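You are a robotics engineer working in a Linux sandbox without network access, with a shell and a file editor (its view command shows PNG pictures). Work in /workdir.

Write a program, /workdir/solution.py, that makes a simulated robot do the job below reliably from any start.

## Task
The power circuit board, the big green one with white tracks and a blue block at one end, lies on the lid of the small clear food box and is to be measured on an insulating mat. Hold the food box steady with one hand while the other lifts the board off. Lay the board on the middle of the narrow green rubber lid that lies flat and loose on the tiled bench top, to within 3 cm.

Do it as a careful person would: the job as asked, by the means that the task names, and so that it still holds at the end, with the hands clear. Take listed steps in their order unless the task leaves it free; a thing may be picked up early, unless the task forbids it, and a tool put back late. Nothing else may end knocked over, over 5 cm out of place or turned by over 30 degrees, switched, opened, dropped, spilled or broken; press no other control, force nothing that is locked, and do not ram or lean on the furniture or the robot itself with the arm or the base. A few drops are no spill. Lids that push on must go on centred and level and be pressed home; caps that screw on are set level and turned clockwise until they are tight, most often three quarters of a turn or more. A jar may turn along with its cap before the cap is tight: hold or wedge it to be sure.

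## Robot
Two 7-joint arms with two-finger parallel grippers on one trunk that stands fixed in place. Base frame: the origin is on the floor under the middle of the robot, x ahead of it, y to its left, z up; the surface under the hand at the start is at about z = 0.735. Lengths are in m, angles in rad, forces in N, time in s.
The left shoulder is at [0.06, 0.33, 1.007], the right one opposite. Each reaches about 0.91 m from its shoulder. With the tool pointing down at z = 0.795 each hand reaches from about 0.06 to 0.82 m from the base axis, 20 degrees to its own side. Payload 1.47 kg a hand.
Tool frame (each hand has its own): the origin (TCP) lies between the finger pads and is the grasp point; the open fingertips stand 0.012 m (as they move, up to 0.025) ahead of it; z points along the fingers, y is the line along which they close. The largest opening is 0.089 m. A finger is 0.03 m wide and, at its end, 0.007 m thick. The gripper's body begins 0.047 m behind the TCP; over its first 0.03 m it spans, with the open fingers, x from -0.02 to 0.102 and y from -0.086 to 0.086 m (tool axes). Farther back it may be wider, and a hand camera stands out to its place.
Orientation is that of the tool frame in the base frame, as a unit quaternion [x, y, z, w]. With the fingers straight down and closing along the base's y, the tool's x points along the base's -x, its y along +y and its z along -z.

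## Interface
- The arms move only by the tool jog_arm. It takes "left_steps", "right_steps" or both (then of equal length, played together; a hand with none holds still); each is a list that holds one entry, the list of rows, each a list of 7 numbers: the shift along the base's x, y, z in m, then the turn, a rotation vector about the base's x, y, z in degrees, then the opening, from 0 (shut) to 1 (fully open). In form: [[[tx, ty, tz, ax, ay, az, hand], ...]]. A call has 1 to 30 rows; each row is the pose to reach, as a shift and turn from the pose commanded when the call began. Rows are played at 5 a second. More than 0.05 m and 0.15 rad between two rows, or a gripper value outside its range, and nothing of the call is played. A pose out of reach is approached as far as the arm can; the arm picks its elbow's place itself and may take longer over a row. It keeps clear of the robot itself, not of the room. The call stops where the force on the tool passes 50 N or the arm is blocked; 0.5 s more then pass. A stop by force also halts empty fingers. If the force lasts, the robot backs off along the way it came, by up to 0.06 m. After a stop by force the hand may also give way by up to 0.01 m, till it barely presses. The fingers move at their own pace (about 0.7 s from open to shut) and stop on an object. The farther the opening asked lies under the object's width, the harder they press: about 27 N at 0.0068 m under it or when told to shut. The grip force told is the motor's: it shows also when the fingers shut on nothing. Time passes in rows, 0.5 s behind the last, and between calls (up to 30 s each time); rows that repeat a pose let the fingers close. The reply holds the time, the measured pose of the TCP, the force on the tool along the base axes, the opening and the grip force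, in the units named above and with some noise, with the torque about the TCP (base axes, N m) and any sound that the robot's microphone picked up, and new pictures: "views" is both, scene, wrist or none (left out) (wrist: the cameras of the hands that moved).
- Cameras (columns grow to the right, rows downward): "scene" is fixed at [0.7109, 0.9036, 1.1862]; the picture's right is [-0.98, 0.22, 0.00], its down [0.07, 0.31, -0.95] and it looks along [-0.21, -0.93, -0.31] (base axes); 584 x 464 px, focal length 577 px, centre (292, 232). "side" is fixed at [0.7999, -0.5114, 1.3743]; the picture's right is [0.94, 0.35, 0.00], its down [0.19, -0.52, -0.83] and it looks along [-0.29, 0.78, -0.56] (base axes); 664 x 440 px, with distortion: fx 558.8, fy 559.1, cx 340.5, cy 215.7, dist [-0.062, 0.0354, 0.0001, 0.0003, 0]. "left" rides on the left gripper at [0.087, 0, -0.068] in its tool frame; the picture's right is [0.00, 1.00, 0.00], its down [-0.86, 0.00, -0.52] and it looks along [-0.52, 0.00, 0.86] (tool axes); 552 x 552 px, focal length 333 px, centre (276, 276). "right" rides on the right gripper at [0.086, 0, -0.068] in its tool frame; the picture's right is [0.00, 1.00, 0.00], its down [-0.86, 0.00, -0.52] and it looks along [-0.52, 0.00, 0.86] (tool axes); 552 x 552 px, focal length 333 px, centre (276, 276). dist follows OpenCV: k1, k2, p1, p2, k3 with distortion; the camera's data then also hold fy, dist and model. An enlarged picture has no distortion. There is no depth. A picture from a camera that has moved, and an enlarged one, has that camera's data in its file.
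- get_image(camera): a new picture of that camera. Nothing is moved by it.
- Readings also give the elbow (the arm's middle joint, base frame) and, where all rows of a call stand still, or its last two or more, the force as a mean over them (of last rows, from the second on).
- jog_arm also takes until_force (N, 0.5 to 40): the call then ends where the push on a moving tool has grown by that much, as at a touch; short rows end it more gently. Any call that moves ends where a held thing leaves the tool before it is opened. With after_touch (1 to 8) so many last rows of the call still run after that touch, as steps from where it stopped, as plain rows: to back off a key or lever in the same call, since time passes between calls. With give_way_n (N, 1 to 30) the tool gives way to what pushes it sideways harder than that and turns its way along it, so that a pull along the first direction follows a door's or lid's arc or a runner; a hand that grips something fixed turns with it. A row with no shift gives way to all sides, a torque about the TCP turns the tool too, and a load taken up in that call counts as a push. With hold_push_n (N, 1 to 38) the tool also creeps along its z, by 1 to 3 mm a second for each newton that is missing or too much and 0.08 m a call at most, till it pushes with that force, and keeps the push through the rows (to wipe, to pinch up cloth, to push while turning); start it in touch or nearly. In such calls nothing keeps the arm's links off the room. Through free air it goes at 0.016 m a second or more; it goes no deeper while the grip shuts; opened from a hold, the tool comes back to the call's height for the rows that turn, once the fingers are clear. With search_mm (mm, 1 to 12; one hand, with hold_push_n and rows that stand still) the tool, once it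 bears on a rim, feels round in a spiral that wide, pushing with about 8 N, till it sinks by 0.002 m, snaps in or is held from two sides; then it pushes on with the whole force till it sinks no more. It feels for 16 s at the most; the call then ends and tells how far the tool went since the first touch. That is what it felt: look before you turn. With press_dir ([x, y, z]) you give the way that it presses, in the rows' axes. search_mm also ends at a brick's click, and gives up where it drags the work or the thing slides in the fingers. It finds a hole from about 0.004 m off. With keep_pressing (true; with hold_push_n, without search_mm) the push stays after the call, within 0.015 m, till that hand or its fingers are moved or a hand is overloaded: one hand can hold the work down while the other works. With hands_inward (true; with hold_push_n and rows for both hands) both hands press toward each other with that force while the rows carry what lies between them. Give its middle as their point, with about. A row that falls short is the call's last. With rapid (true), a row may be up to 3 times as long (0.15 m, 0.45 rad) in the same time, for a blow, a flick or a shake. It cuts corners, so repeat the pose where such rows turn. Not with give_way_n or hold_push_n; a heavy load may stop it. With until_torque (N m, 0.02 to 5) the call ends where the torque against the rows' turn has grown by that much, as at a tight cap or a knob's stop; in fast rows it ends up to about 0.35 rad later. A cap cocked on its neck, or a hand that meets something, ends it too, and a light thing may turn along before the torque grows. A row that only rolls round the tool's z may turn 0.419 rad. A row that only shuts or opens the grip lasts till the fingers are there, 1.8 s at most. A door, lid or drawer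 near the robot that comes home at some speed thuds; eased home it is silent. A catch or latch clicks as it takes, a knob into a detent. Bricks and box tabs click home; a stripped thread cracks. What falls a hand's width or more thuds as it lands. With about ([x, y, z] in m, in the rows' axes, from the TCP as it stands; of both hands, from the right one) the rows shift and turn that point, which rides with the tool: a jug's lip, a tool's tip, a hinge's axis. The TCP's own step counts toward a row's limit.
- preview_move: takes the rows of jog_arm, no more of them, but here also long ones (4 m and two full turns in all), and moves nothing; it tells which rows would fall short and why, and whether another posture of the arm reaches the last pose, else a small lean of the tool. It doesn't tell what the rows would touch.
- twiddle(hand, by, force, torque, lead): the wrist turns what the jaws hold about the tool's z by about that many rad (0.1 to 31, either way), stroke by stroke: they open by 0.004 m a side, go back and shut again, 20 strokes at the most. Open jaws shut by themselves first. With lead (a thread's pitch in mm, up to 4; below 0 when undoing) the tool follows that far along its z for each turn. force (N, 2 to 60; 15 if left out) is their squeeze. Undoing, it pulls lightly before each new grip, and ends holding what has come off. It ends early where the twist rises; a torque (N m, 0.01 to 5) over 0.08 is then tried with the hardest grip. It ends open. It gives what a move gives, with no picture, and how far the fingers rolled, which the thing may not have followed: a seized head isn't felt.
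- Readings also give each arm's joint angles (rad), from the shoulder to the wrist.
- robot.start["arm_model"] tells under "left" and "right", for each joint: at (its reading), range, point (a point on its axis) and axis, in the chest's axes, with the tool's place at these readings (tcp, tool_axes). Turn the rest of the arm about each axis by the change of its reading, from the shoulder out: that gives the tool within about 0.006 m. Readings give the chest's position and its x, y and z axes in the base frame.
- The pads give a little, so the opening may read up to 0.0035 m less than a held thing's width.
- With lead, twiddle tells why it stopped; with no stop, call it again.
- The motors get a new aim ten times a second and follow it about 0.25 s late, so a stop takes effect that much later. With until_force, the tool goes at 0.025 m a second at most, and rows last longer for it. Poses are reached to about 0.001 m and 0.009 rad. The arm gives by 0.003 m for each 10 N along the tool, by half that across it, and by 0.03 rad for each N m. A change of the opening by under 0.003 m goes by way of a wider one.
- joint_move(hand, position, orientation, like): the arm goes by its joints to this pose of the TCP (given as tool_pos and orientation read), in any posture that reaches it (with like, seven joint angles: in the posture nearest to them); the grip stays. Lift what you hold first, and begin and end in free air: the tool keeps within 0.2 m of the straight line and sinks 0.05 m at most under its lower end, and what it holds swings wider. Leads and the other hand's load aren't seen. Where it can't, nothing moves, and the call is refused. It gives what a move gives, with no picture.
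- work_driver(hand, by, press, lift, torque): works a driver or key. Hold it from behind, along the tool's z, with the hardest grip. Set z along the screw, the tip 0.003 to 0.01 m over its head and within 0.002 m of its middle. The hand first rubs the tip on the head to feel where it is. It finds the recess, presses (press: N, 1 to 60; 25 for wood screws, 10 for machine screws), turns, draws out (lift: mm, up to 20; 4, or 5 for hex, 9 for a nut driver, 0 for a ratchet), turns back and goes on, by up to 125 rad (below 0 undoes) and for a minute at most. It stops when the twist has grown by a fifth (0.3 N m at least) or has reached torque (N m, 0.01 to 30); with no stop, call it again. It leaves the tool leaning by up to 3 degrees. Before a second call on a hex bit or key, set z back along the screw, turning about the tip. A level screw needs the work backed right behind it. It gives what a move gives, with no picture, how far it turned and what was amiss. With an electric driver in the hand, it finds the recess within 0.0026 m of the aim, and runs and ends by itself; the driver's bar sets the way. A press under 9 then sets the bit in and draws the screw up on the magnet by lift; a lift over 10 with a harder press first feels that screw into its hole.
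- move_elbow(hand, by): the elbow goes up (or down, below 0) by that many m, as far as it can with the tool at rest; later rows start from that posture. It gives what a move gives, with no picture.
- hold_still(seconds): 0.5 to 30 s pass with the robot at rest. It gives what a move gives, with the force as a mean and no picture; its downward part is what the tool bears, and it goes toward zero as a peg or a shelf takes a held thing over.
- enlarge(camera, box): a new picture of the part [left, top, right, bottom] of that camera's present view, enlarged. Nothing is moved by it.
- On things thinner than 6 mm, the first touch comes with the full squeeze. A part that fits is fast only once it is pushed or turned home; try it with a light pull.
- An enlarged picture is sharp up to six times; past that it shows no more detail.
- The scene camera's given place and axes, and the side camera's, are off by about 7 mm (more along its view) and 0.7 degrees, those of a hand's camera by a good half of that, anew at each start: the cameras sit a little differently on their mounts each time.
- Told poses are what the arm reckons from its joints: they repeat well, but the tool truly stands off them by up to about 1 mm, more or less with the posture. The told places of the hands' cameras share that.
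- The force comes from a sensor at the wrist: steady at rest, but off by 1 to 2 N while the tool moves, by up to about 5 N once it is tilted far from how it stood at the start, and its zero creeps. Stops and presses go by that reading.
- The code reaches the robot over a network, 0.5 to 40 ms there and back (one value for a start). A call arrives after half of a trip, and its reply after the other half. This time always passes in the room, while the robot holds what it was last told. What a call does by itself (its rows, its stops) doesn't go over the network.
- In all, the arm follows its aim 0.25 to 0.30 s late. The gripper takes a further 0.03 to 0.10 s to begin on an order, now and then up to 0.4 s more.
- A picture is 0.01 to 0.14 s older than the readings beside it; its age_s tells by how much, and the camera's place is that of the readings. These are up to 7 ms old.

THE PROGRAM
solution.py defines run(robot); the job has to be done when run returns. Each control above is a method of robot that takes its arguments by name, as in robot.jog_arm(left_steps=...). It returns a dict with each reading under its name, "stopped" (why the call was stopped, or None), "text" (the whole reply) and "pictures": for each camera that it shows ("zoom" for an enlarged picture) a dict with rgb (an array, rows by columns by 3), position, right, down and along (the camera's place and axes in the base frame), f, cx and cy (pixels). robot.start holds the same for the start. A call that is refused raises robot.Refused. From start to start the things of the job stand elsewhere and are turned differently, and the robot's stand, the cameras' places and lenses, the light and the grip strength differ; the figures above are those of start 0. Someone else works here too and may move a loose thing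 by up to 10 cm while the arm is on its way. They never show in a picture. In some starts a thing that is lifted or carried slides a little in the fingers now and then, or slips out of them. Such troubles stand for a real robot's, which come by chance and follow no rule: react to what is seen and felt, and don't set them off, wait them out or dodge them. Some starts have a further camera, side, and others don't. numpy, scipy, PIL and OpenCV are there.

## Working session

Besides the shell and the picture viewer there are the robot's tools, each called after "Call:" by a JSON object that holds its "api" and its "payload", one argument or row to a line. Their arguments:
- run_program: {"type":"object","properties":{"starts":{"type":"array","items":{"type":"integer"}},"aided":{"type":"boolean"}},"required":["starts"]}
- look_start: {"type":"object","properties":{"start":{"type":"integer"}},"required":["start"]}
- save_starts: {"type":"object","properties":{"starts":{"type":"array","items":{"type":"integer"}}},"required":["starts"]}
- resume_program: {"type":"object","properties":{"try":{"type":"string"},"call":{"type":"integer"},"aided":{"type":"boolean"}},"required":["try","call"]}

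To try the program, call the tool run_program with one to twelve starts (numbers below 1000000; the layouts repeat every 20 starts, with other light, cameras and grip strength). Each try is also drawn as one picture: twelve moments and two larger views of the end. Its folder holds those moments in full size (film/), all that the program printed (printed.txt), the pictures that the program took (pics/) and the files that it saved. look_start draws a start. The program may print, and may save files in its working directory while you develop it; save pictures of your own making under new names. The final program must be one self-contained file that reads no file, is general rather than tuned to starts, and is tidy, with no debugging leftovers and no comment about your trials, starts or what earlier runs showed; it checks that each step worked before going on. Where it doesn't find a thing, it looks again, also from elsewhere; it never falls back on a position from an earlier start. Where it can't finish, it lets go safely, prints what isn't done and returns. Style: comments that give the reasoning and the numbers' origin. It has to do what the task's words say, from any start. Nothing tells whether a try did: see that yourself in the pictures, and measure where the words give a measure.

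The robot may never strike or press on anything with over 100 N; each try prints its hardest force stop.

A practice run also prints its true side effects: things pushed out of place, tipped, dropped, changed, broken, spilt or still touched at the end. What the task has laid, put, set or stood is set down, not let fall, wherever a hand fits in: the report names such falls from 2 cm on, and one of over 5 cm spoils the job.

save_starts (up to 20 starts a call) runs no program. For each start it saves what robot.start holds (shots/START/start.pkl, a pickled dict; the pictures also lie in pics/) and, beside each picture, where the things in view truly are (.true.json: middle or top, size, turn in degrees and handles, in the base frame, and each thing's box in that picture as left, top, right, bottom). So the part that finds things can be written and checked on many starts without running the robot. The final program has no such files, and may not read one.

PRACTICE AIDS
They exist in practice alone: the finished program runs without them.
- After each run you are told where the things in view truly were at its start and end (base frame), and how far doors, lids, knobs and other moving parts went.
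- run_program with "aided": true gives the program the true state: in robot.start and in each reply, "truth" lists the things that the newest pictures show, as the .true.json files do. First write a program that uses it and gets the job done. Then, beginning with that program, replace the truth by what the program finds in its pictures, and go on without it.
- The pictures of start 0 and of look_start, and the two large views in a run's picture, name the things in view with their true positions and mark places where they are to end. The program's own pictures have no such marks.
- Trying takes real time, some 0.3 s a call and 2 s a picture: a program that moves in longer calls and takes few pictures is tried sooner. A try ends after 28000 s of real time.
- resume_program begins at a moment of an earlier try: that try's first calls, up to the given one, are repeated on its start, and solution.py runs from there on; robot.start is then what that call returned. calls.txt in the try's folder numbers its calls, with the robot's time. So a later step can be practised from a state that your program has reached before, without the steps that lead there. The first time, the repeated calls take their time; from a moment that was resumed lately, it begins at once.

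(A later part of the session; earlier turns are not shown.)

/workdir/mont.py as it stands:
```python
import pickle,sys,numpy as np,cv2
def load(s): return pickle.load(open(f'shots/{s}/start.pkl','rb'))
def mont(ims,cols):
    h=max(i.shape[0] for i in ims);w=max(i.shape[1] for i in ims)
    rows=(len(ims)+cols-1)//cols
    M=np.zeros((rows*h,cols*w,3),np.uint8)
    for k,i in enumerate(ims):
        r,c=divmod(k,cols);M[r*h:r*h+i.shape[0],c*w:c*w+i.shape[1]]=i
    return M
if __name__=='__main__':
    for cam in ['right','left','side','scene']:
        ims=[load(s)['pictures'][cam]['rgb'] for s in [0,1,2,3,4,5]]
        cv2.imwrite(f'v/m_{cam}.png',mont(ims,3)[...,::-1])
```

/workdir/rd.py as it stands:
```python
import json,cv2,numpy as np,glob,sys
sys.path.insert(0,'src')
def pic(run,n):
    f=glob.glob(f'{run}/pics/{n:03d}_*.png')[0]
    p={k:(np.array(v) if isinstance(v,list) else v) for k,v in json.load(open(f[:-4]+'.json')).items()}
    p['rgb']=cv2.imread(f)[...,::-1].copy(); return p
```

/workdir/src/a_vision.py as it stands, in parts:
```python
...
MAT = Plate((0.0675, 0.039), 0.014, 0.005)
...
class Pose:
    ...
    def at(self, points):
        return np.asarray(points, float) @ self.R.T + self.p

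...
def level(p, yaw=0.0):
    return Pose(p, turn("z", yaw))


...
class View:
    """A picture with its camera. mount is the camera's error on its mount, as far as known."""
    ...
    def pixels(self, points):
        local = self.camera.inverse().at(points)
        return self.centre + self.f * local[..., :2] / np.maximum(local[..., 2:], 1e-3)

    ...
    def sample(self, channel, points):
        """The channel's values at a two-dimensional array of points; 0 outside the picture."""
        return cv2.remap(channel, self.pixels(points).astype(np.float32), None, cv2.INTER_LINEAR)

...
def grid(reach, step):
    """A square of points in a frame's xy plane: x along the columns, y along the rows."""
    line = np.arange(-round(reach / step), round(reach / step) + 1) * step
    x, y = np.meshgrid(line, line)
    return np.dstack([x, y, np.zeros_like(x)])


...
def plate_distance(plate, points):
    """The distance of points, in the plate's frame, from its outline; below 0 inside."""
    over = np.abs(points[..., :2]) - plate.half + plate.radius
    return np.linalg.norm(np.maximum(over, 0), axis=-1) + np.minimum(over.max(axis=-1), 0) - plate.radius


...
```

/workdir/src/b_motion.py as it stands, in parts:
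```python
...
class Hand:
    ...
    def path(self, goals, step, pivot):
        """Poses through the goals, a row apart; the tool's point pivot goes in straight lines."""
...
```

```bash
cd /workdir; for s in 1 2 3 4; do echo "=== $s"; cut -c1-220 runs/008_start$s/log.txt | head -50; done; ls runs/008_start1 runs/008_start1/pics | head -60
```

```text
=== 1
16.0 mount left 4 [ 1.   0.4 -1.2 -1.9  4.  -1.5] 0.674 (0.842 0.061 0.840 y13 t0.1) err -1.8 -0.2 2.0 y-0.3 [-0.23, 0.52, 0.546, 1.649, 0.136, 0.417, -0.618]
18.6 mat (0.495 0.272 0.740 y3 t0.0) err -1.0 -0.3 0.5 y-0.8
29.9 mount right 4 [ 1.   7.4  1.2 -3.4 -2.1  0.5] 1.13 (0.845 0.061 0.839 y12 t0.1) err 1.4 0.1 2.0 y-0.7 [0.653, 0.714, -0.456, 1.276, 0.916, 0.714, -0.984]
29.9 board (0.846 0.061 0.839 y12 t0.7) err 1.5 0.4 1.4 y-0.7
29.9 box (0.856 0.056 0.819 y158 t0.0) err 1.4 0.5 1.4 y0.1 0.5089 1
39.2 touch [-0.2 -0.1 -2.1]
42.5 pinch 0.022 8 [0.2, -1.6, 7.8]
44.3 held 0.0215 6.7 [0.9, -1.6, 6.2]
44.3 pitch 60
52.0 at grip None [-0.3 -1.5 -1.3]
53.6 gripped 0.064 27.8
55.7 carry False 0.064 28.1 [0.3, -0.1, -1.2]
55.7 slid [ 0.2  0.7 -0.3] 0.6868
58.1 carry False 0.064 27.8 [0.0, 0.0, -0.9]
58.1 slid [ 0.4  0.5 -3.8] 4.449
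66.5 mat (0.495 0.272 0.740 y3 t0.0) err -0.9 -0.3 0.5 y-1.0
66.5 laying 3.827 3.827 0
69.5 carry False 0.064 27.6 [-0.1, 0.0, -1.2]
69.5 slid [-0.1 -0.4 -0.2] 0.1913
69.5 mat (0.498 0.273 0.740 y3 t0.0) err 2.3 1.2 0.5 y-1.1
72.2 carry False 0.064 28.1 [0.1, -0.2, -1.0]
72.2 slid [ 0.1  0.  -0.1] 0.06659
74.4 carry True 0.064 28 [0.1, 0.2, 0.4]
74.4 slid [-0.  -0.   0.3] 0.1147
74.4 down True (0.497 0.274 0.762 y3 t0.1) err 1.4 0.6 2.1 y-0.3 [1.768, 1.189, -0.923, 1.422, 0.463, 0.6, 0.96]
78.0 board (0.498 0.273 0.761 y3 t0.4) err 1.6 -0.4 1.1 y-0.3
78.0 mat (0.484 0.272 0.740 y3 t0.0) err -11.8 -0.2 0.5 y-1.2 0.6981 0.7432
82.9 bench grip left 2.684 [-0.7, 0.005, -0.035, 1.714, 0.599, 1.941, -2.236]
91.1 at grip None [0.4 0.4 0.1]
92.5 gripped 0.064 28
   stopped jog_arm stopped in row 4 (left hand): the held thing left the tool; the commanded pose is now the measured one
   TRUTH mat moved [0.496, 0.272, 0.737] [0.491, 0.281, 0.737] 5.0 94.8
94.8 carry True 0 20 [0.2, 0.4, 0.0]
94.8 DROPPED
98.1 board (0.486 0.287 0.761 y4 t0.5) err -2.2 -0.3 1.5 y-0.7
98.1 mat (0.500 0.283 0.740 y5 t0.0) err 9.4 1.6 0.5 y0.3 0.3396 0.9722
98.1 bench grip left 4.371 [-0.087, -0.302, 0.223, 2.447, 0.063, 0.812, 0.147]
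103.7 at grip None [ 0.3 -0.3 -0.3]
105.3 gripped 0.064 28.2
106.6 carry False 0.064 27.7 [0.2, 0.4, -0.9]
106.6 slid [ 0.2 -0.4  0.7] 0.194
107.5 carry False 0.064 27.5 [0.3, 0.3, -1.0]
107.5 slid [-0.1 -0.2 -0.1] 0.1399
=== 2
18.4 mount left 4 [-2.4  1.   0.2 -0.3 -1.5 -0.6] 0.7388 (0.794 0.059 0.840 y13 t0.1) err -0.4 -2.2 2.4 y-0.3 [-0.616, 0.492, 0.958, 1.874, -0.155, 0.349, -0.422]
21.2 mat (0.471 0.106 0.740 y172 t0.0) err -0.7 -3.8 0.5 y-1.4
32.3 mount right 4 [ 0.5 -0.  -4.1 -4.4 -1.7  2.5] 1.721 (0.792 0.060 0.839 y12 t0.1) err -1.8 -1.4 1.9 y-0.6 [0.887, 0.565, -0.642, 1.571, 1.07, 0.672, -1.141]
32.3 board (0.793 0.059 0.839 y12 t0.5) err -1.4 -2.2 1.8 y-0.5
32.3 box (0.803 0.054 0.820 y158 t0.0) err -1.7 -2.2 1.8 y0.3 0.5 1
41.1 touch [ 0.2  0.  -2.2]
44.5 pinch 0.0232 9.7 [0.3, -0.3, 7.0]
46.2 held 0.0232 10 [-0.9, 0.2, 6.3]
46.2 pitch 60
52.8 at grip None [ 0.8 -0.1  1.1]
54.4 gripped 0.0639 28.1
56.4 carry False 0.0639 28.2 [-0.6, -0.3, -1.2]
56.4 slid [0.5 0.5 0.5] 0.6377
   stopped jog_arm stopped in row 8 (right hand): the held thing left the tool; the commanded pose is now the measured one
58.4 carry True 0 22.7 [-0.5, 0.2, 0.1]
58.4 DROPPED
64.9 board (0.655 0.071 0.778 y10 t26.2) err -6.0 -1.0 2.4 y2.4
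64.9 box (0.696 0.088 0.760 y12 t0.0) err -109.4 32.9 -57.6 y35.0 0.6161 0
71.4 bench grip left 12.03 [0.01, 0.555, -0.068, 1.621, 1.087, 0.948, -0.304]
78.0 at grip None [-0.6  0.1 -0.3]
79.4 gripped 0.0639 28.1
80.6 carry False 0.0639 28.1 [-0.2, 0.2, -0.8]
80.6 slid [ 0.3 -1.2 -0. ] 0.5516
82.0 carry False 0.0639 27.4 [0.1, -0.1, -0.9]
82.0 slid [0.2 0.2 0.2] 0.1715
88.6 mat (0.883 0.132 0.740 y156 t0.0) err 411.4 22.3 0.5 y-16.8
   preview left hand would fall short: row 4, 5, 6 (row 4: the arm is stretched; short by 0.047 m and 0.122 rad; no clear posture reaches the last pose from here)
   preview left hand would fall short: row 9, 10, 11, 12, 13, 14, 15, 16, 17, 18, 19, 20, 21 (row 9: the arm is stretched; short by 0.014 m and 0.14 rad; no clear posture reaches the last pose from here)
   preview left hand would fall short: row 3, 4, 5 (row 3: the arm is stretched; short by 0.036 m and 0.07 rad; no clear posture reaches the last pose from here)
   preview left hand would fall short: row 2, 3 (row 2: the arm is stretched; short by 0.098 m and 0.07 rad; no clear posture reaches the last pose from here)
   preview left hand would fall short: row 4, 5 (row 4: the arm is stretched; short by 0.038 m and 0.087 rad; no clear posture reaches the last pose from here; it does with the tool turned by [-0.122, -0.506, 0.
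88.6 laying -23.24 -13.51 0.1
   TRUTH box moved [0.805, 0.054, 0.816] [0.892, 0.022, 0.817] -116.0 90.2
90.2 carry False 0.0639 27.7 [-3.1, 2.0, -1.7]
90.2 slid [0.3 0.4 0.2] 0.1843
90.2 mat None
=== 3
13.6 mount left 4 [-1.9  0.7  1.3 -2.7 -4.4 -1.1] 0.6584 (0.843 0.109 0.839 y13 t0.3) err -0.5 -1.5 1.8 y0.1 [-0.419, 0.497, 0.688, 1.744, 0.042, 0.372, -0.553]
16.2 mat (0.482 0.243 0.740 y102 t0.0) err -1.0 -1.7 0.5 y0.1
25.4 mount right 4 [  0.5  -3.3 -10.1  -3.8   3.8   5.4] 1.011 (0.844 0.112 0.838 y12 t0.5) err -0.4 0.8 0.9 y-0.5 [0.702, 0.805, -0.473, 1.162, 0.937, 0.744, -0.955]
25.4 board (0.844 0.112 0.838 y13 t1.2) err -0.4 0.6 0.2 y-0.4
25.4 box (0.854 0.107 0.818 y158 t0.0) err -0.7 0.9 0.2 y0.2 0.5089 1
34.8 touch [ 1. -0. -1.]
38.0 pinch 0.0218 8 [0.6, -2.0, 8.3]
39.7 held 0.0211 6.7 [0.9, -1.8, 6.4]
   preview right hand would fall short: row 7, 8 (row 7: the arm is stretched; short by 0.019 m and 0.0 rad; no clear posture reaches the last pose from here)
39.7 pitch 52
45.7 at grip None [ 0.  -0.6 -3.4]
47.2 gripped 0.064 27.6
49.2 carry False 0.064 27.4 [0.9, -0.5, 0.9]
49.2 slid [ 0.1 -0.  -0. ] 0.3191
51.3 carry False 0.064 27.6 [1.1, -0.5, 0.9]
51.3 slid [-0.2 -0.2 -0.5] 0.1978
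59.1 mat (0.482 0.243 0.740 y102 t0.0) err -0.6 -1.6 0.5 y0.2
59.1 laying 101.9 101.9 0
62.5 carry False 0.064 27.8 [-0.8, -1.2, -0.5]
62.5 slid [ 1.  -0.3 -0.2] 0.1011
62.5 mat (0.484 0.245 0.740 y102 t0.0) err 0.7 0.0 0.5 y-0.4
64.3 carry False 0.064 27.8 [-0.6, -1.2, -0.4]
64.3 slid [ 0.   0.2 -0.1] 0.05874
66.6 carry True 0.064 27.3 [-0.4, -1.1, 0.5]
66.6 slid [ 0.2 -0.3  0.3] 0.2115
66.6 down True (0.484 0.245 0.760 y102 t0.4) err 0.5 0.1 0.5 y-0.5 [0.14, 0.983, 0.749, 1.667, 0.054, 0.398, -1.271]
69.7 board (0.483 0.245 0.760 y101 t0.5) err 0.2 0.5 0.0 y-0.5
69.7 mat (0.486 0.233 0.740 y102 t0.0) err 2.7 -12.0 0.5 y0.0 0.03774 1
72.8 bench grip left -78.43 [-0.731, 0.005, -0.002, 1.717, 0.597, 1.939, -2.232]
79.4 at grip None [-0.6  0.2 -0. ]
80.7 gripped 0.064 28
82.0 carry False 0.064 28.3 [0.0, 0.1, -1.1]
82.0 slid [0.2 0.4 0.2] 0.3444
82.8 carry False 0.064 27.9 [-0.2, 0.0, -1.0]
82.8 slid [-0.4  0.1  0.5] 0.01829
=== 4
13.8 mount left 4 [ 2.7 -2.9  0.6 -1.2 -0.6 -1.7] 1.022 (0.795 0.060 0.840 y13 t0.3) err 0.7 -1.2 2.3 y-0.2 [-0.585, 0.463, 0.918, 1.88, -0.08, 0.337, -0.464]
runs/008_start1:
calls.txt
film
film.png
log.txt
pics
printed.txt
solution.py

runs/008_start1/pics:
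000_left.json
000_left.png
000_right.json
000_right.png
000_scene.json
000_scene.png
000_side.json
000_side.png
001_left.json
001_left.png
002_right.json
002_right.png
006_left.json
006_left.png
009_left.json
009_left.png
011_left.json
011_left.png
014_left.json
014_left.png
016_left.json
016_left.png
019_right.json
019_right.png
021_right.json
021_right.png
024_right.json
024_right.png
026_right.json
026_right.png
027_right.json
027_right.png
042_right.json
042_right.png
044_right.json
044_right.png
050_right.json
050_right.png
052_right.json
052_right.png
059_left.json
059_left.png
062_right.json
062_right.png
065_right.json
065_right.png
067_right.json
067_right.png
071_right.json
071_right.png
```

View /workdir/runs/008_start2/film.png

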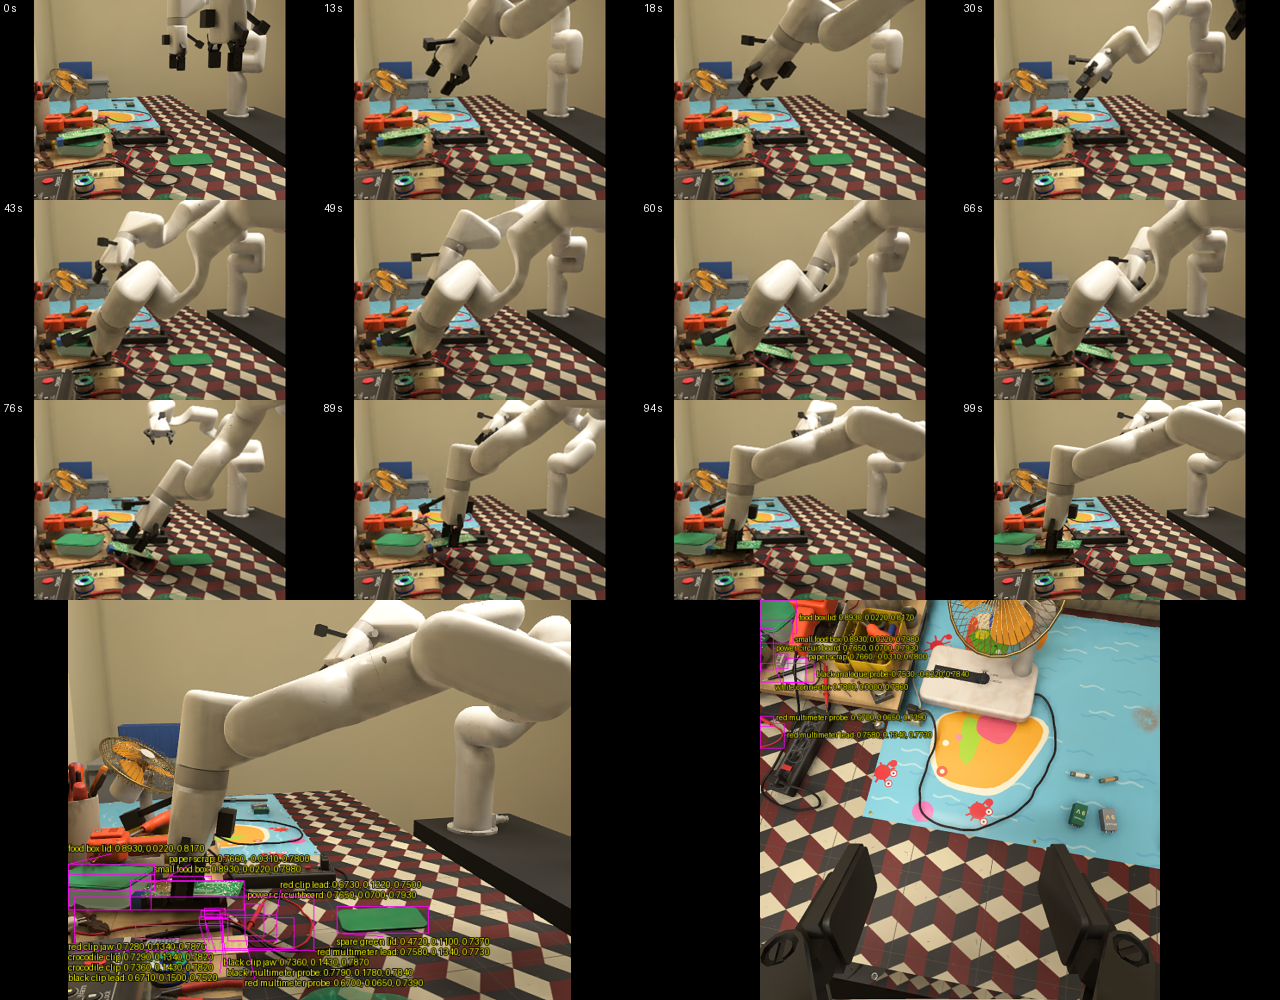

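```bash
cd /workdir; ls runs/008_start4/pics/*.png runs/008_start3/pics/*.png runs/008_start2/pics/*.png| xargs -n1 basename | tr '\n' ' '; cat runs/008_start2/printed.txt; cat runs/008_start2/calls.txt | cut -c1-120 | sed -n 38,75p
```

```text
000_left.png 000_right.png 000_scene.png 000_side.png 001_left.png 002_right.png 003_side.png 007_left.png 010_left.png 012_left.png 015_left.png 017_left.png 020_right.png 022_right.png 025_right.png 027_right.png 028_right.png 043_right.png 045_right.png 051_right.png 056_right.png 058_right.png 068_left.png 070_left.png 076_left.png 079_left.png 080_left.png 081_right.png 082_right.png 084_right.png 086_right.png 089_right.png 097_left.png 098_left.png 099_right.png 101_right.png 104_right.png 106_right.png 108_right.png 000_left.png 000_right.png 000_scene.png 000_side.png 001_left.png 004_left.png 007_left.png 009_left.png 012_left.png 014_left.png 016_right.png 019_right.png 021_right.png 024_right.png 025_right.png 040_right.png 043_right.png 049_right.png 051_right.png 057_left.png 061_right.png 063_right.png 065_right.png 069_right.png 076_left.png 078_left.png 084_left.png 086_left.png 087_left.png 088_right.png 089_right.png 092_right.png 094_right.png 096_right.png 000_left.png 000_right.png 000_scene.png 000_side.png 001_left.png 004_left.png 007_left.png 010_left.png 012_left.png 014_left.png 015_right.png 017_left.png 018_right.png 020_left.png 022_right.png 025_left.png 027_right.png 029_left.png 032_right.png Not done: the rubber lid was not found
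38 51.3 s jog_arm
39 52.8 s jog_arm
40 54.4 s jog_arm
41 56.4 s jog_arm
42 56.4 s get_image
43 58.4 s jog_arm
44 60.0 s jog_arm
45 61.7 s jog_arm
46 61.7 s get_image
47 64.9 s joint_move
48 64.9 s get_image
49 66.0 s jog_arm
50 67.9 s jog_arm
51 68.7 s jog_arm
52 71.4 s joint_move
53 71.4 s preview_move
54 72.5 s jog_arm
55 74.7 s joint_move
56 74.7 s get_image
57 75.7 s jog_arm
58 75.7 s get_image
59 76.5 s jog_arm
60 78.0 s jog_arm
61 79.4 s jog_arm
62 80.6 s jog_arm
63 80.6 s get_image
64 82.0 s jog_arm
65 82.0 s get_image
66 82.0 s get_image
67 82.1 s get_image
68 82.3 s get_image
69 83.8 s joint_move
70 83.8 s get_image
71 85.9 s joint_move
72 85.9 s get_image
73 88.6 s joint_move
74 88.6 s get_image
75 88.8 s preview_move
```

```bash
cd /workdir; cat > t6.py <<'E'
from rd import *
from mont import mont
import a_vision as A
ims=[]
for run,n in [('runs/008_start4',14),('runs/008_start4',20),('runs/008_start4',25),('runs/008_start2',68),('runs/008_start2',70),('runs/008_start1',71)]:
    p=pic(run,n); v=A.View(p)
    im=p['rgb'].copy()
    cs,_=cv2.findContours(v.green.astype(np.uint8),cv2.RETR_LIST,cv2.CHAIN_APPROX_NONE)
    cv2.drawContours(im,cs,-1,(255,0,255),1)
    ims.append(im)
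cv2.imwrite('v/a.png',mont(ims,3)[...,::-1])
E
python3 t6.py
```

```text
(no output)
```

View /workdir/v/a.png

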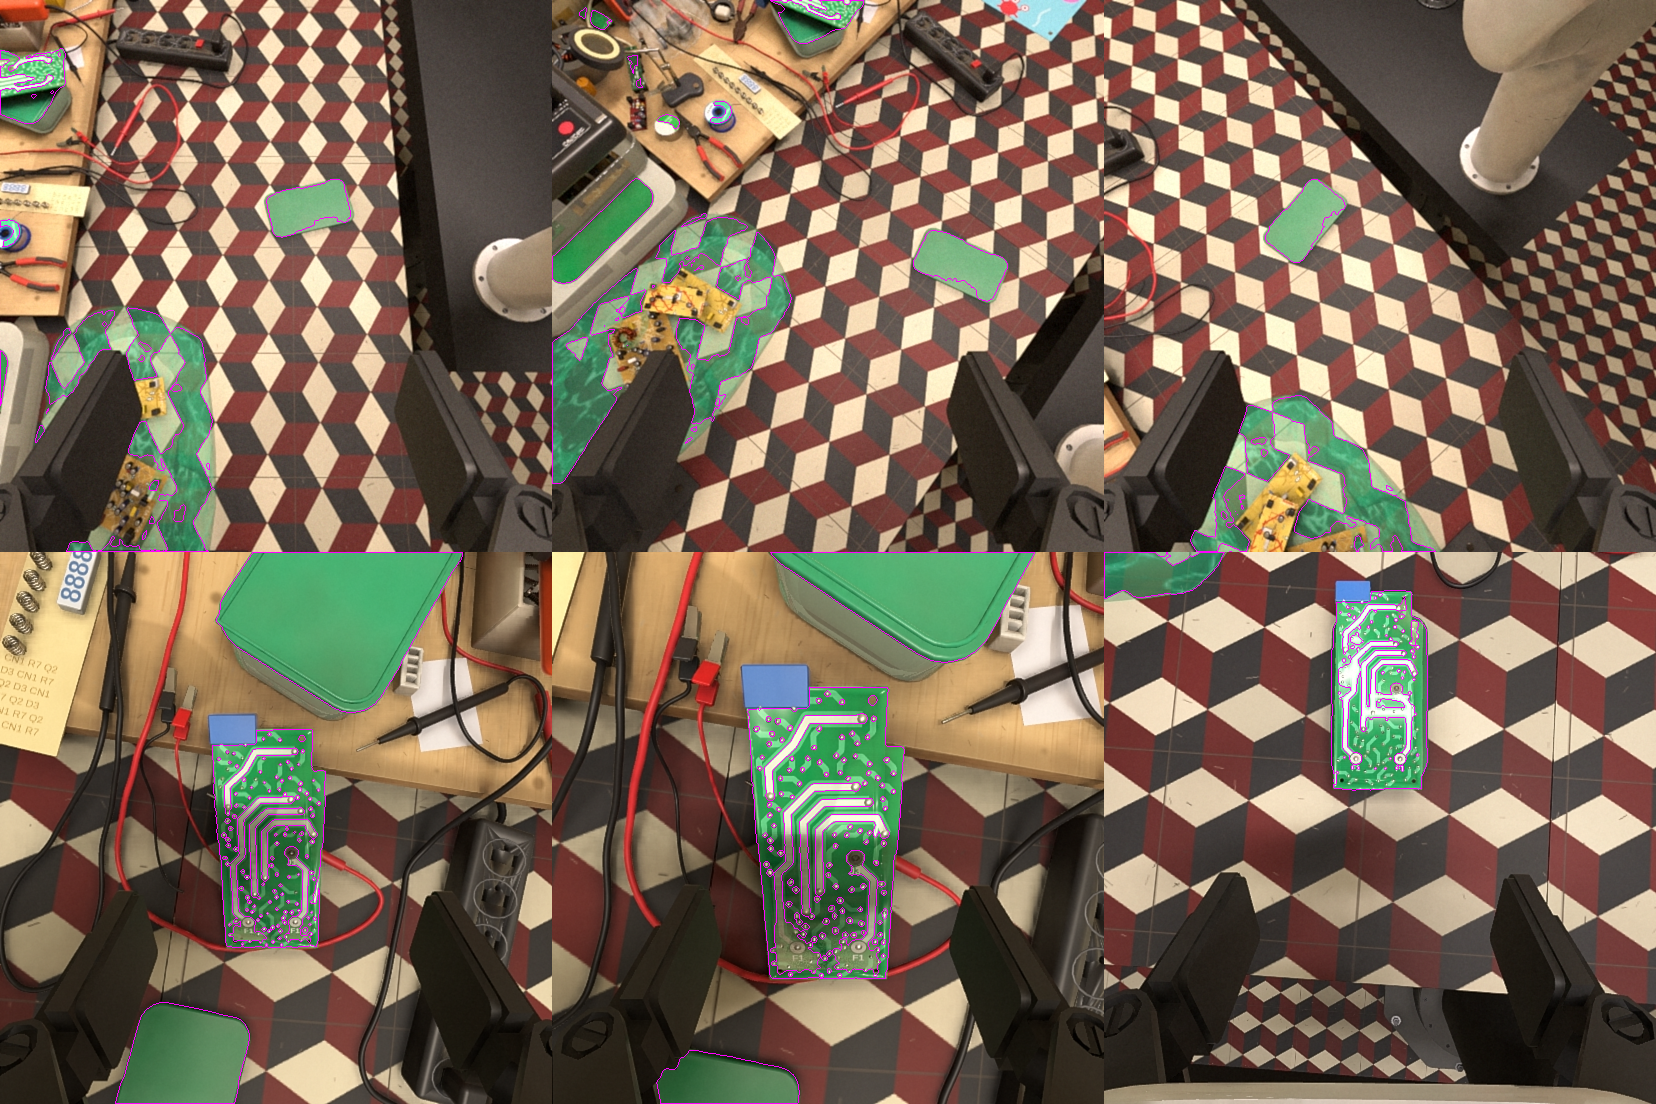

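```bash
cd /workdir; cat t4.py | head -40; python3 - <<'E'
import json
t=json.load(open([__import__('glob').glob('shots/3/**/*left*.true.json',recursive=True)][0][0]))
print(type(t), (t if isinstance(t,list) else list(t.items()))[:2])
E
ls shots/3 shots/3/pics
```

```text
import sys,pickle,json,glob,time; sys.path.insert(0,'src')
from a_vision import *
for s in range(20):
    st=pickle.load(open(f'shots/{s}/start.pkl','rb'))
    T={t['name']:t for f in glob.glob(f'shots/{s}/pics/*.true.json') for t in json.load(open(f))['things']}
    line=f'{s:2d}'
    for cam in ['right','left','scene','side']:
        p=st['pictures'][cam]; v=View(p); t0=time.time()
        b=find_board(v); t1=time.time(); m=find_mat(v,0.6); t2=time.time()
        line+=f' |{cam[:2]}{"D" if "dist" in p else " "}{p.get("model"," ")[0]}{p["f"]:.0f}'
        line+=' b'+('%3.0f%4.0f%4.0f %.2f'%(*(1000*(b.pose.p-T['power circuit board']['centre']-[0,0,.0085])),b.share) if b else ' '*16)
        line+=' m'+('%3.0f%4.0f%3.0f'%(*(1000*(m.p-T['spare green lid']['centre'])[:2]),wrap(m.yaw-T['spare green lid']['yaw'],180)) if m else ' '*10)
    print(line,'%.1f %.1f'%(t1-t0,t2-t1))
<class 'dict'> [('time_s', 0.0), ('things', [{'name': 'small food box', 'centre': [0.855, 0.106, 0.797], 'size': [0.09, 0.126, 0.034], 'yaw': -112.0, 'tilt': 0, 'foot_top_z': [0.78, 0.814], 'box': [182, 402, 232, 426]}, {'name': 'power circuit board', 'centre': [0.844, 0.111, 0.829], 'size': [0.065, 0.156, 0.022], 'yaw': -77.0, 'tilt': 0, 'foot_top_z': [0.818, 0.84], 'box': [162, 420, 232, 476]}, {'name': 'spare green lid', 'centre': [0.483, 0.245, 0.737], 'size': [0.135, 0.078, 0.005], 'yaw': -78.0, 'tilt': 0, 'foot_top_z': [0.735, 0.74], 'box': [225, 190, 330, 258]}, {'name': 'soldering gun plug', 'centre': [0.568, -0.025, 0.773],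 'size': [0.024, 0.016, 0.022], 'yaw': -99.0, 'tilt': 0, 'foot_top_z': [0.762, 0.784], 'box': [67, 284, 98, 302]}, {'name': 'power strip switch', 'centre': [0.6, -0.03, 0.765], 'moves': 'turns', 'axis': [0.99, -0.16, 0.0], 'pivot': [0.6, -0.03, 0.763], 'now': 12.0, 'shut_open': [-12.0, 12.0], 'box': [85, 303, 98, 312]}, {'name': 'soldering gun cord', 'centre': [0.629, -0.021, 0.758], 'corners': [[0.819, -0.022, 0.833], [0.819, -0.022, 0.833], [0.538, 0.017, 0.738], [0.539, -0.106, 0.744]], 'top_z': 0.834, 'box': [31, 249, 143, 346]}, {'name': 'power strip', 'centre': [0.647, -0.037, 0.748], 'size': [0.048, 0.2, 0.027], 'yaw': -99.0, 'tilt': 0, 'foot_top_z': [0.735, 0.762], 'box': [73, 267, 121, 373]}, {'name': 'red multimeter probe', 'centre': [0.72, 0.115, 0.739], 'size': [0.114, 0.008, 0.008], 'yaw': 70.0, 'tilt': 0, 'foot_top_z': [0.735, 0.743], 'box': [170, 343, 235, 363]}, {'name': 'red analogue probe', 'centre': [0.781, -0.066, 0.784], 'size': [0.114, 0.008, 0.008], 'yaw': -161.0, 'tilt': 0, 'foot_top_z': [0.78, 0.788]}, {'name': 'steel wire', 'centre': [0.797, -0.1, 0.782], 'size': [0.049, 0.054, 0.006], 'yaw': -90.0, 'tilt': 0, 'foot_top_z': [0.779, 0.785]}, {'name': 'steel cap', 'centre': [0.741, -0.177, 0.743], 'size': [0.026, 0.026, 0.016], 'yaw': -90.0, 'tilt': 0, 'foot_top_z': [0.735, 0.751], 'box': [31, 356, 49, 371]}, {'name': 'thermostat', 'centre': [0.79, -0.186, 0.79], 'size': [0.042, 0.036, 0.02], 'yaw': -55.0, 'tilt': 0, 'foot_top_z': [0.78, 0.8], 'box': [10, 391, 46, 416]}, {'name': 'black analogue probe', 'centre': [0.803, 0.028, 0.784], 'size': [0.114, 0.008, 0.008], 'yaw': 122.0, 'tilt': 0, 'foot_top_z': [0.78, 0.788], 'box': [155, 396, 180, 410]}, {'name': 'red clip lead', 'centre': [0.717, 0.178, 0.75], 'corners': [[0.758, 0.172, 0.782], [0.754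, 0.176, 0.783], [0.675, 0.163, 0.738], [0.671, 0.155, 0.736]], 'top_z': 0.783, 'box': [224, 331, 244, 390]}, {'name': 'paper scrap', 'centre': [0.816, 0.019, 0.78], 'corners': [[0.852, 0.006, 0.78], [0.839, 0.049, 0.78], [0.781, 0.032, 0.78], [0.794, -0.011, 0.78]], 'top_z': 0.781, 'own_corners': [[0.781, 0.032, 0.78], [0.794, -0.011, 0.78], [0.852, 0.006, 0.78], [0.839, 0.049, 0.78]], 'lies_open': 1.0, 'box': [151, 401, 165, 423]}, {'name': 'red clip jaw', 'centre': [0.769, 0.163, 0.787], 'handles': [[0.762, 0.168, 0.791]], 'moves': 'turns', 'axis': [-0.64, -0.77, 0.0], 'pivot': [0.77, 0.162, 0.784], 'now': -0.0, 'shut_open': [0.0, 28.0], 'box': [223, 394, 235, 400]}])]
shots/3:
pics
start.pkl

shots/3/pics:
000_left.json
000_left.png
000_left.true.json
000_right.json
000_right.png
000_right.true.json
000_scene.json
000_scene.png
000_scene.true.json
000_side.json
000_side.png
000_side.true.json
```

Call:
{"api": "save_starts", "payload": {
  "starts": [20,21,22,23,24,25,26,27,28,29,30,31,32,33,34,35,36,37,38,39]
}}

```text
shots/20: start.pkl, pics/000_scene.true.json, pics/000_right.true.json, pics/000_left.true.json, pics/000_side.true.json
shots/21: start.pkl, pics/000_scene.true.json, pics/000_right.true.json, pics/000_left.true.json, pics/000_side.true.json
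shots/22: start.pkl, pics/000_scene.true.json, pics/000_right.true.json, pics/000_left.true.json, pics/000_side.true.json
shots/23: start.pkl, pics/000_scene.true.json, pics/000_right.true.json, pics/000_left.true.json, pics/000_side.true.json
shots/24: start.pkl, pics/000_scene.true.json, pics/000_right.true.json, pics/000_left.true.json, pics/000_side.true.json
shots/25: start.pkl, pics/000_scene.true.json, pics/000_right.true.json, pics/000_left.true.json, pics/000_side.true.json
shots/26: start.pkl, pics/000_scene.true.json, pics/000_right.true.json, pics/000_left.true.json, pics/000_side.true.json
shots/27: start.pkl, pics/000_scene.true.json, pics/000_right.true.json, pics/000_left.true.json, pics/000_side.true.json
shots/28: start.pkl, pics/000_scene.true.json, pics/000_right.true.json, pics/000_left.true.json, pics/000_side.true.json
shots/29: start.pkl, pics/000_scene.true.json, pics/000_right.true.json, pics/000_left.true.json, pics/000_side.true.json
shots/30: start.pkl, pics/000_scene.true.json, pics/000_right.true.json, pics/000_left.true.json, pics/000_side.true.json
shots/31: start.pkl, pics/000_scene.true.json, pics/000_right.true.json, pics/000_left.true.json, pics/000_side.true.json
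shots/32: start.pkl, pics/000_scene.true.json, pics/000_right.true.json, pics/000_left.true.json, pics/000_side.true.json
shots/33: start.pkl, pics/000_scene.true.json, pics/000_right.true.json, pics/000_left.true.json, pics/000_side.true.json
shots/34: start.pkl, pics/000_scene.true.json, pics/000_right.true.json, pics/000_left.true.json, pics/000_side.true.json
shots/35: start.pkl, pics/000_scene.true.json, pics/000_right.true.json, pics/000_left.true.json, pics/000_side.true.json
shots/36: start.pkl, pics/000_scene.true.json, pics/000_right.true.json, pics/000_left.true.json, pics/000_side.true.json
shots/37: start.pkl, pics/000_scene.true.json, pics/000_right.true.json, pics/000_left.true.json, pics/000_side.true.json
shots/38: start.pkl, pics/000_scene.true.json, pics/000_right.true.json, pics/000_left.true.json, pics/000_side.true.json
shots/39: start.pkl, pics/000_scene.true.json, pics/000_right.true.json, pics/000_left.true.json, pics/000_side.true.json
```

```bash
cd /workdir; cat > t7.py <<'E'
import sys,pickle,json,glob,time; sys.path.insert(0,'src')
from a_vision import *
rows=[]
for s in range(40):
    st=pickle.load(open(f'shots/{s}/start.pkl','rb'))
    T={t['name']:t for f in glob.glob(f'shots/{s}/pics/*.true.json') for t in json.load(open(f))['things']}
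    m=T['spare green lid']; P=level(np.array(m['centre'])+[0,0,.0025],m['yaw'])
    for cam in ['right','left']:
        p=st['pictures'][cam]; v=View(p)
        g=grid(0.13,0.003); d=plate_distance(MAT,g)
        rgb=cv2.GaussianBlur(p['rgb'].astype(np.float32),(0,0),0.8)+6
        px=v.pixels(P.at(g)); ok=(px>2).all(-1)&(px<549).all(-1)
        c=v.sample(rgb,P.at(g))
        i=ok&(d<-0.012); o=ok&(d>0.015)&(d<0.05)
        if i.sum()<300: continue
        gr=(c[...,1]-c[...,0])/(c[...,1]+c[...,0]); gb=(c[...,1]-c[...,2])/(c[...,1]+c[...,2])
        both=np.minimum(gr,gb)
        ins=i&(c[...,1]>70)
        if ins.sum()<100: continue
        rows.append((np.percentile(gr[ins],3),np.median(gr[ins]),np.percentile(gb[ins],3),np.median(gb[ins]),np.percentile(gr[o],90),np.percentile(both[o],90),np.percentile(both[o],98),s,cam))
rows.sort()
print(len(rows))
for r in rows[:14]+rows[-3:]: print(' '.join('%.3f'%x for x in r[:7]),r[7:])
a=np.array([r[:7] for r in rows]); print(a.min(0).round(3),a.max(0).round(3))
E
python3 t7.py
```

```text
61
0.138 0.184 0.145 0.173 0.000 0.000 0.001 (19, 'left')
0.145 0.200 0.120 0.141 -0.026 -0.026 -0.021 (24, 'left')
0.151 0.198 0.142 0.158 -0.036 -0.036 -0.032 (38, 'left')
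0.158 0.213 0.145 0.176 -0.052 -0.052 -0.046 (4, 'left')
0.165 0.191 0.144 0.155 -0.000 -0.000 0.000 (18, 'left')
0.173 0.194 0.152 0.166 -0.020 -0.020 -0.000 (30, 'left')
0.174 0.206 0.111 0.124 -0.005 -0.005 0.001 (8, 'left')
0.176 0.232 0.121 0.141 -0.000 -0.000 0.001 (35, 'left')
0.188 0.225 0.132 0.147 -0.001 -0.001 0.003 (34, 'left')
0.188 0.226 0.166 0.181 -0.024 -0.024 -0.017 (20, 'left')
0.192 0.212 0.128 0.137 -0.013 -0.013 -0.010 (28, 'left')
0.194 0.261 0.106 0.134 -0.009 -0.012 -0.007 (15, 'left')
0.201 0.266 0.123 0.148 -0.014 -0.014 -0.007 (11, 'left')
0.207 0.267 0.182 0.206 -0.047 -0.047 -0.044 (36, 'left')
0.384 0.463 0.215 0.232 -0.002 -0.002 0.004 (12, 'right')
0.387 0.470 0.185 0.204 0.012 -0.002 0.003 (32, 'right')
0.400 0.444 0.085 0.103 0.132 -0.000 0.001 (26, 'left')
[ 0.138  0.184  0.085  0.103 -0.054 -0.054 -0.046] [0.4   0.47  0.255 0.272 0.132 0.01  0.015]/workdir/t7.py:16: RuntimeWarning: invalid value encountered in divide
  gr=(c[...,1]-c[...,0])/(c[...,1]+c[...,0]); gb=(c[...,1]-c[...,2])/(c[...,1]+c[...,2])
```

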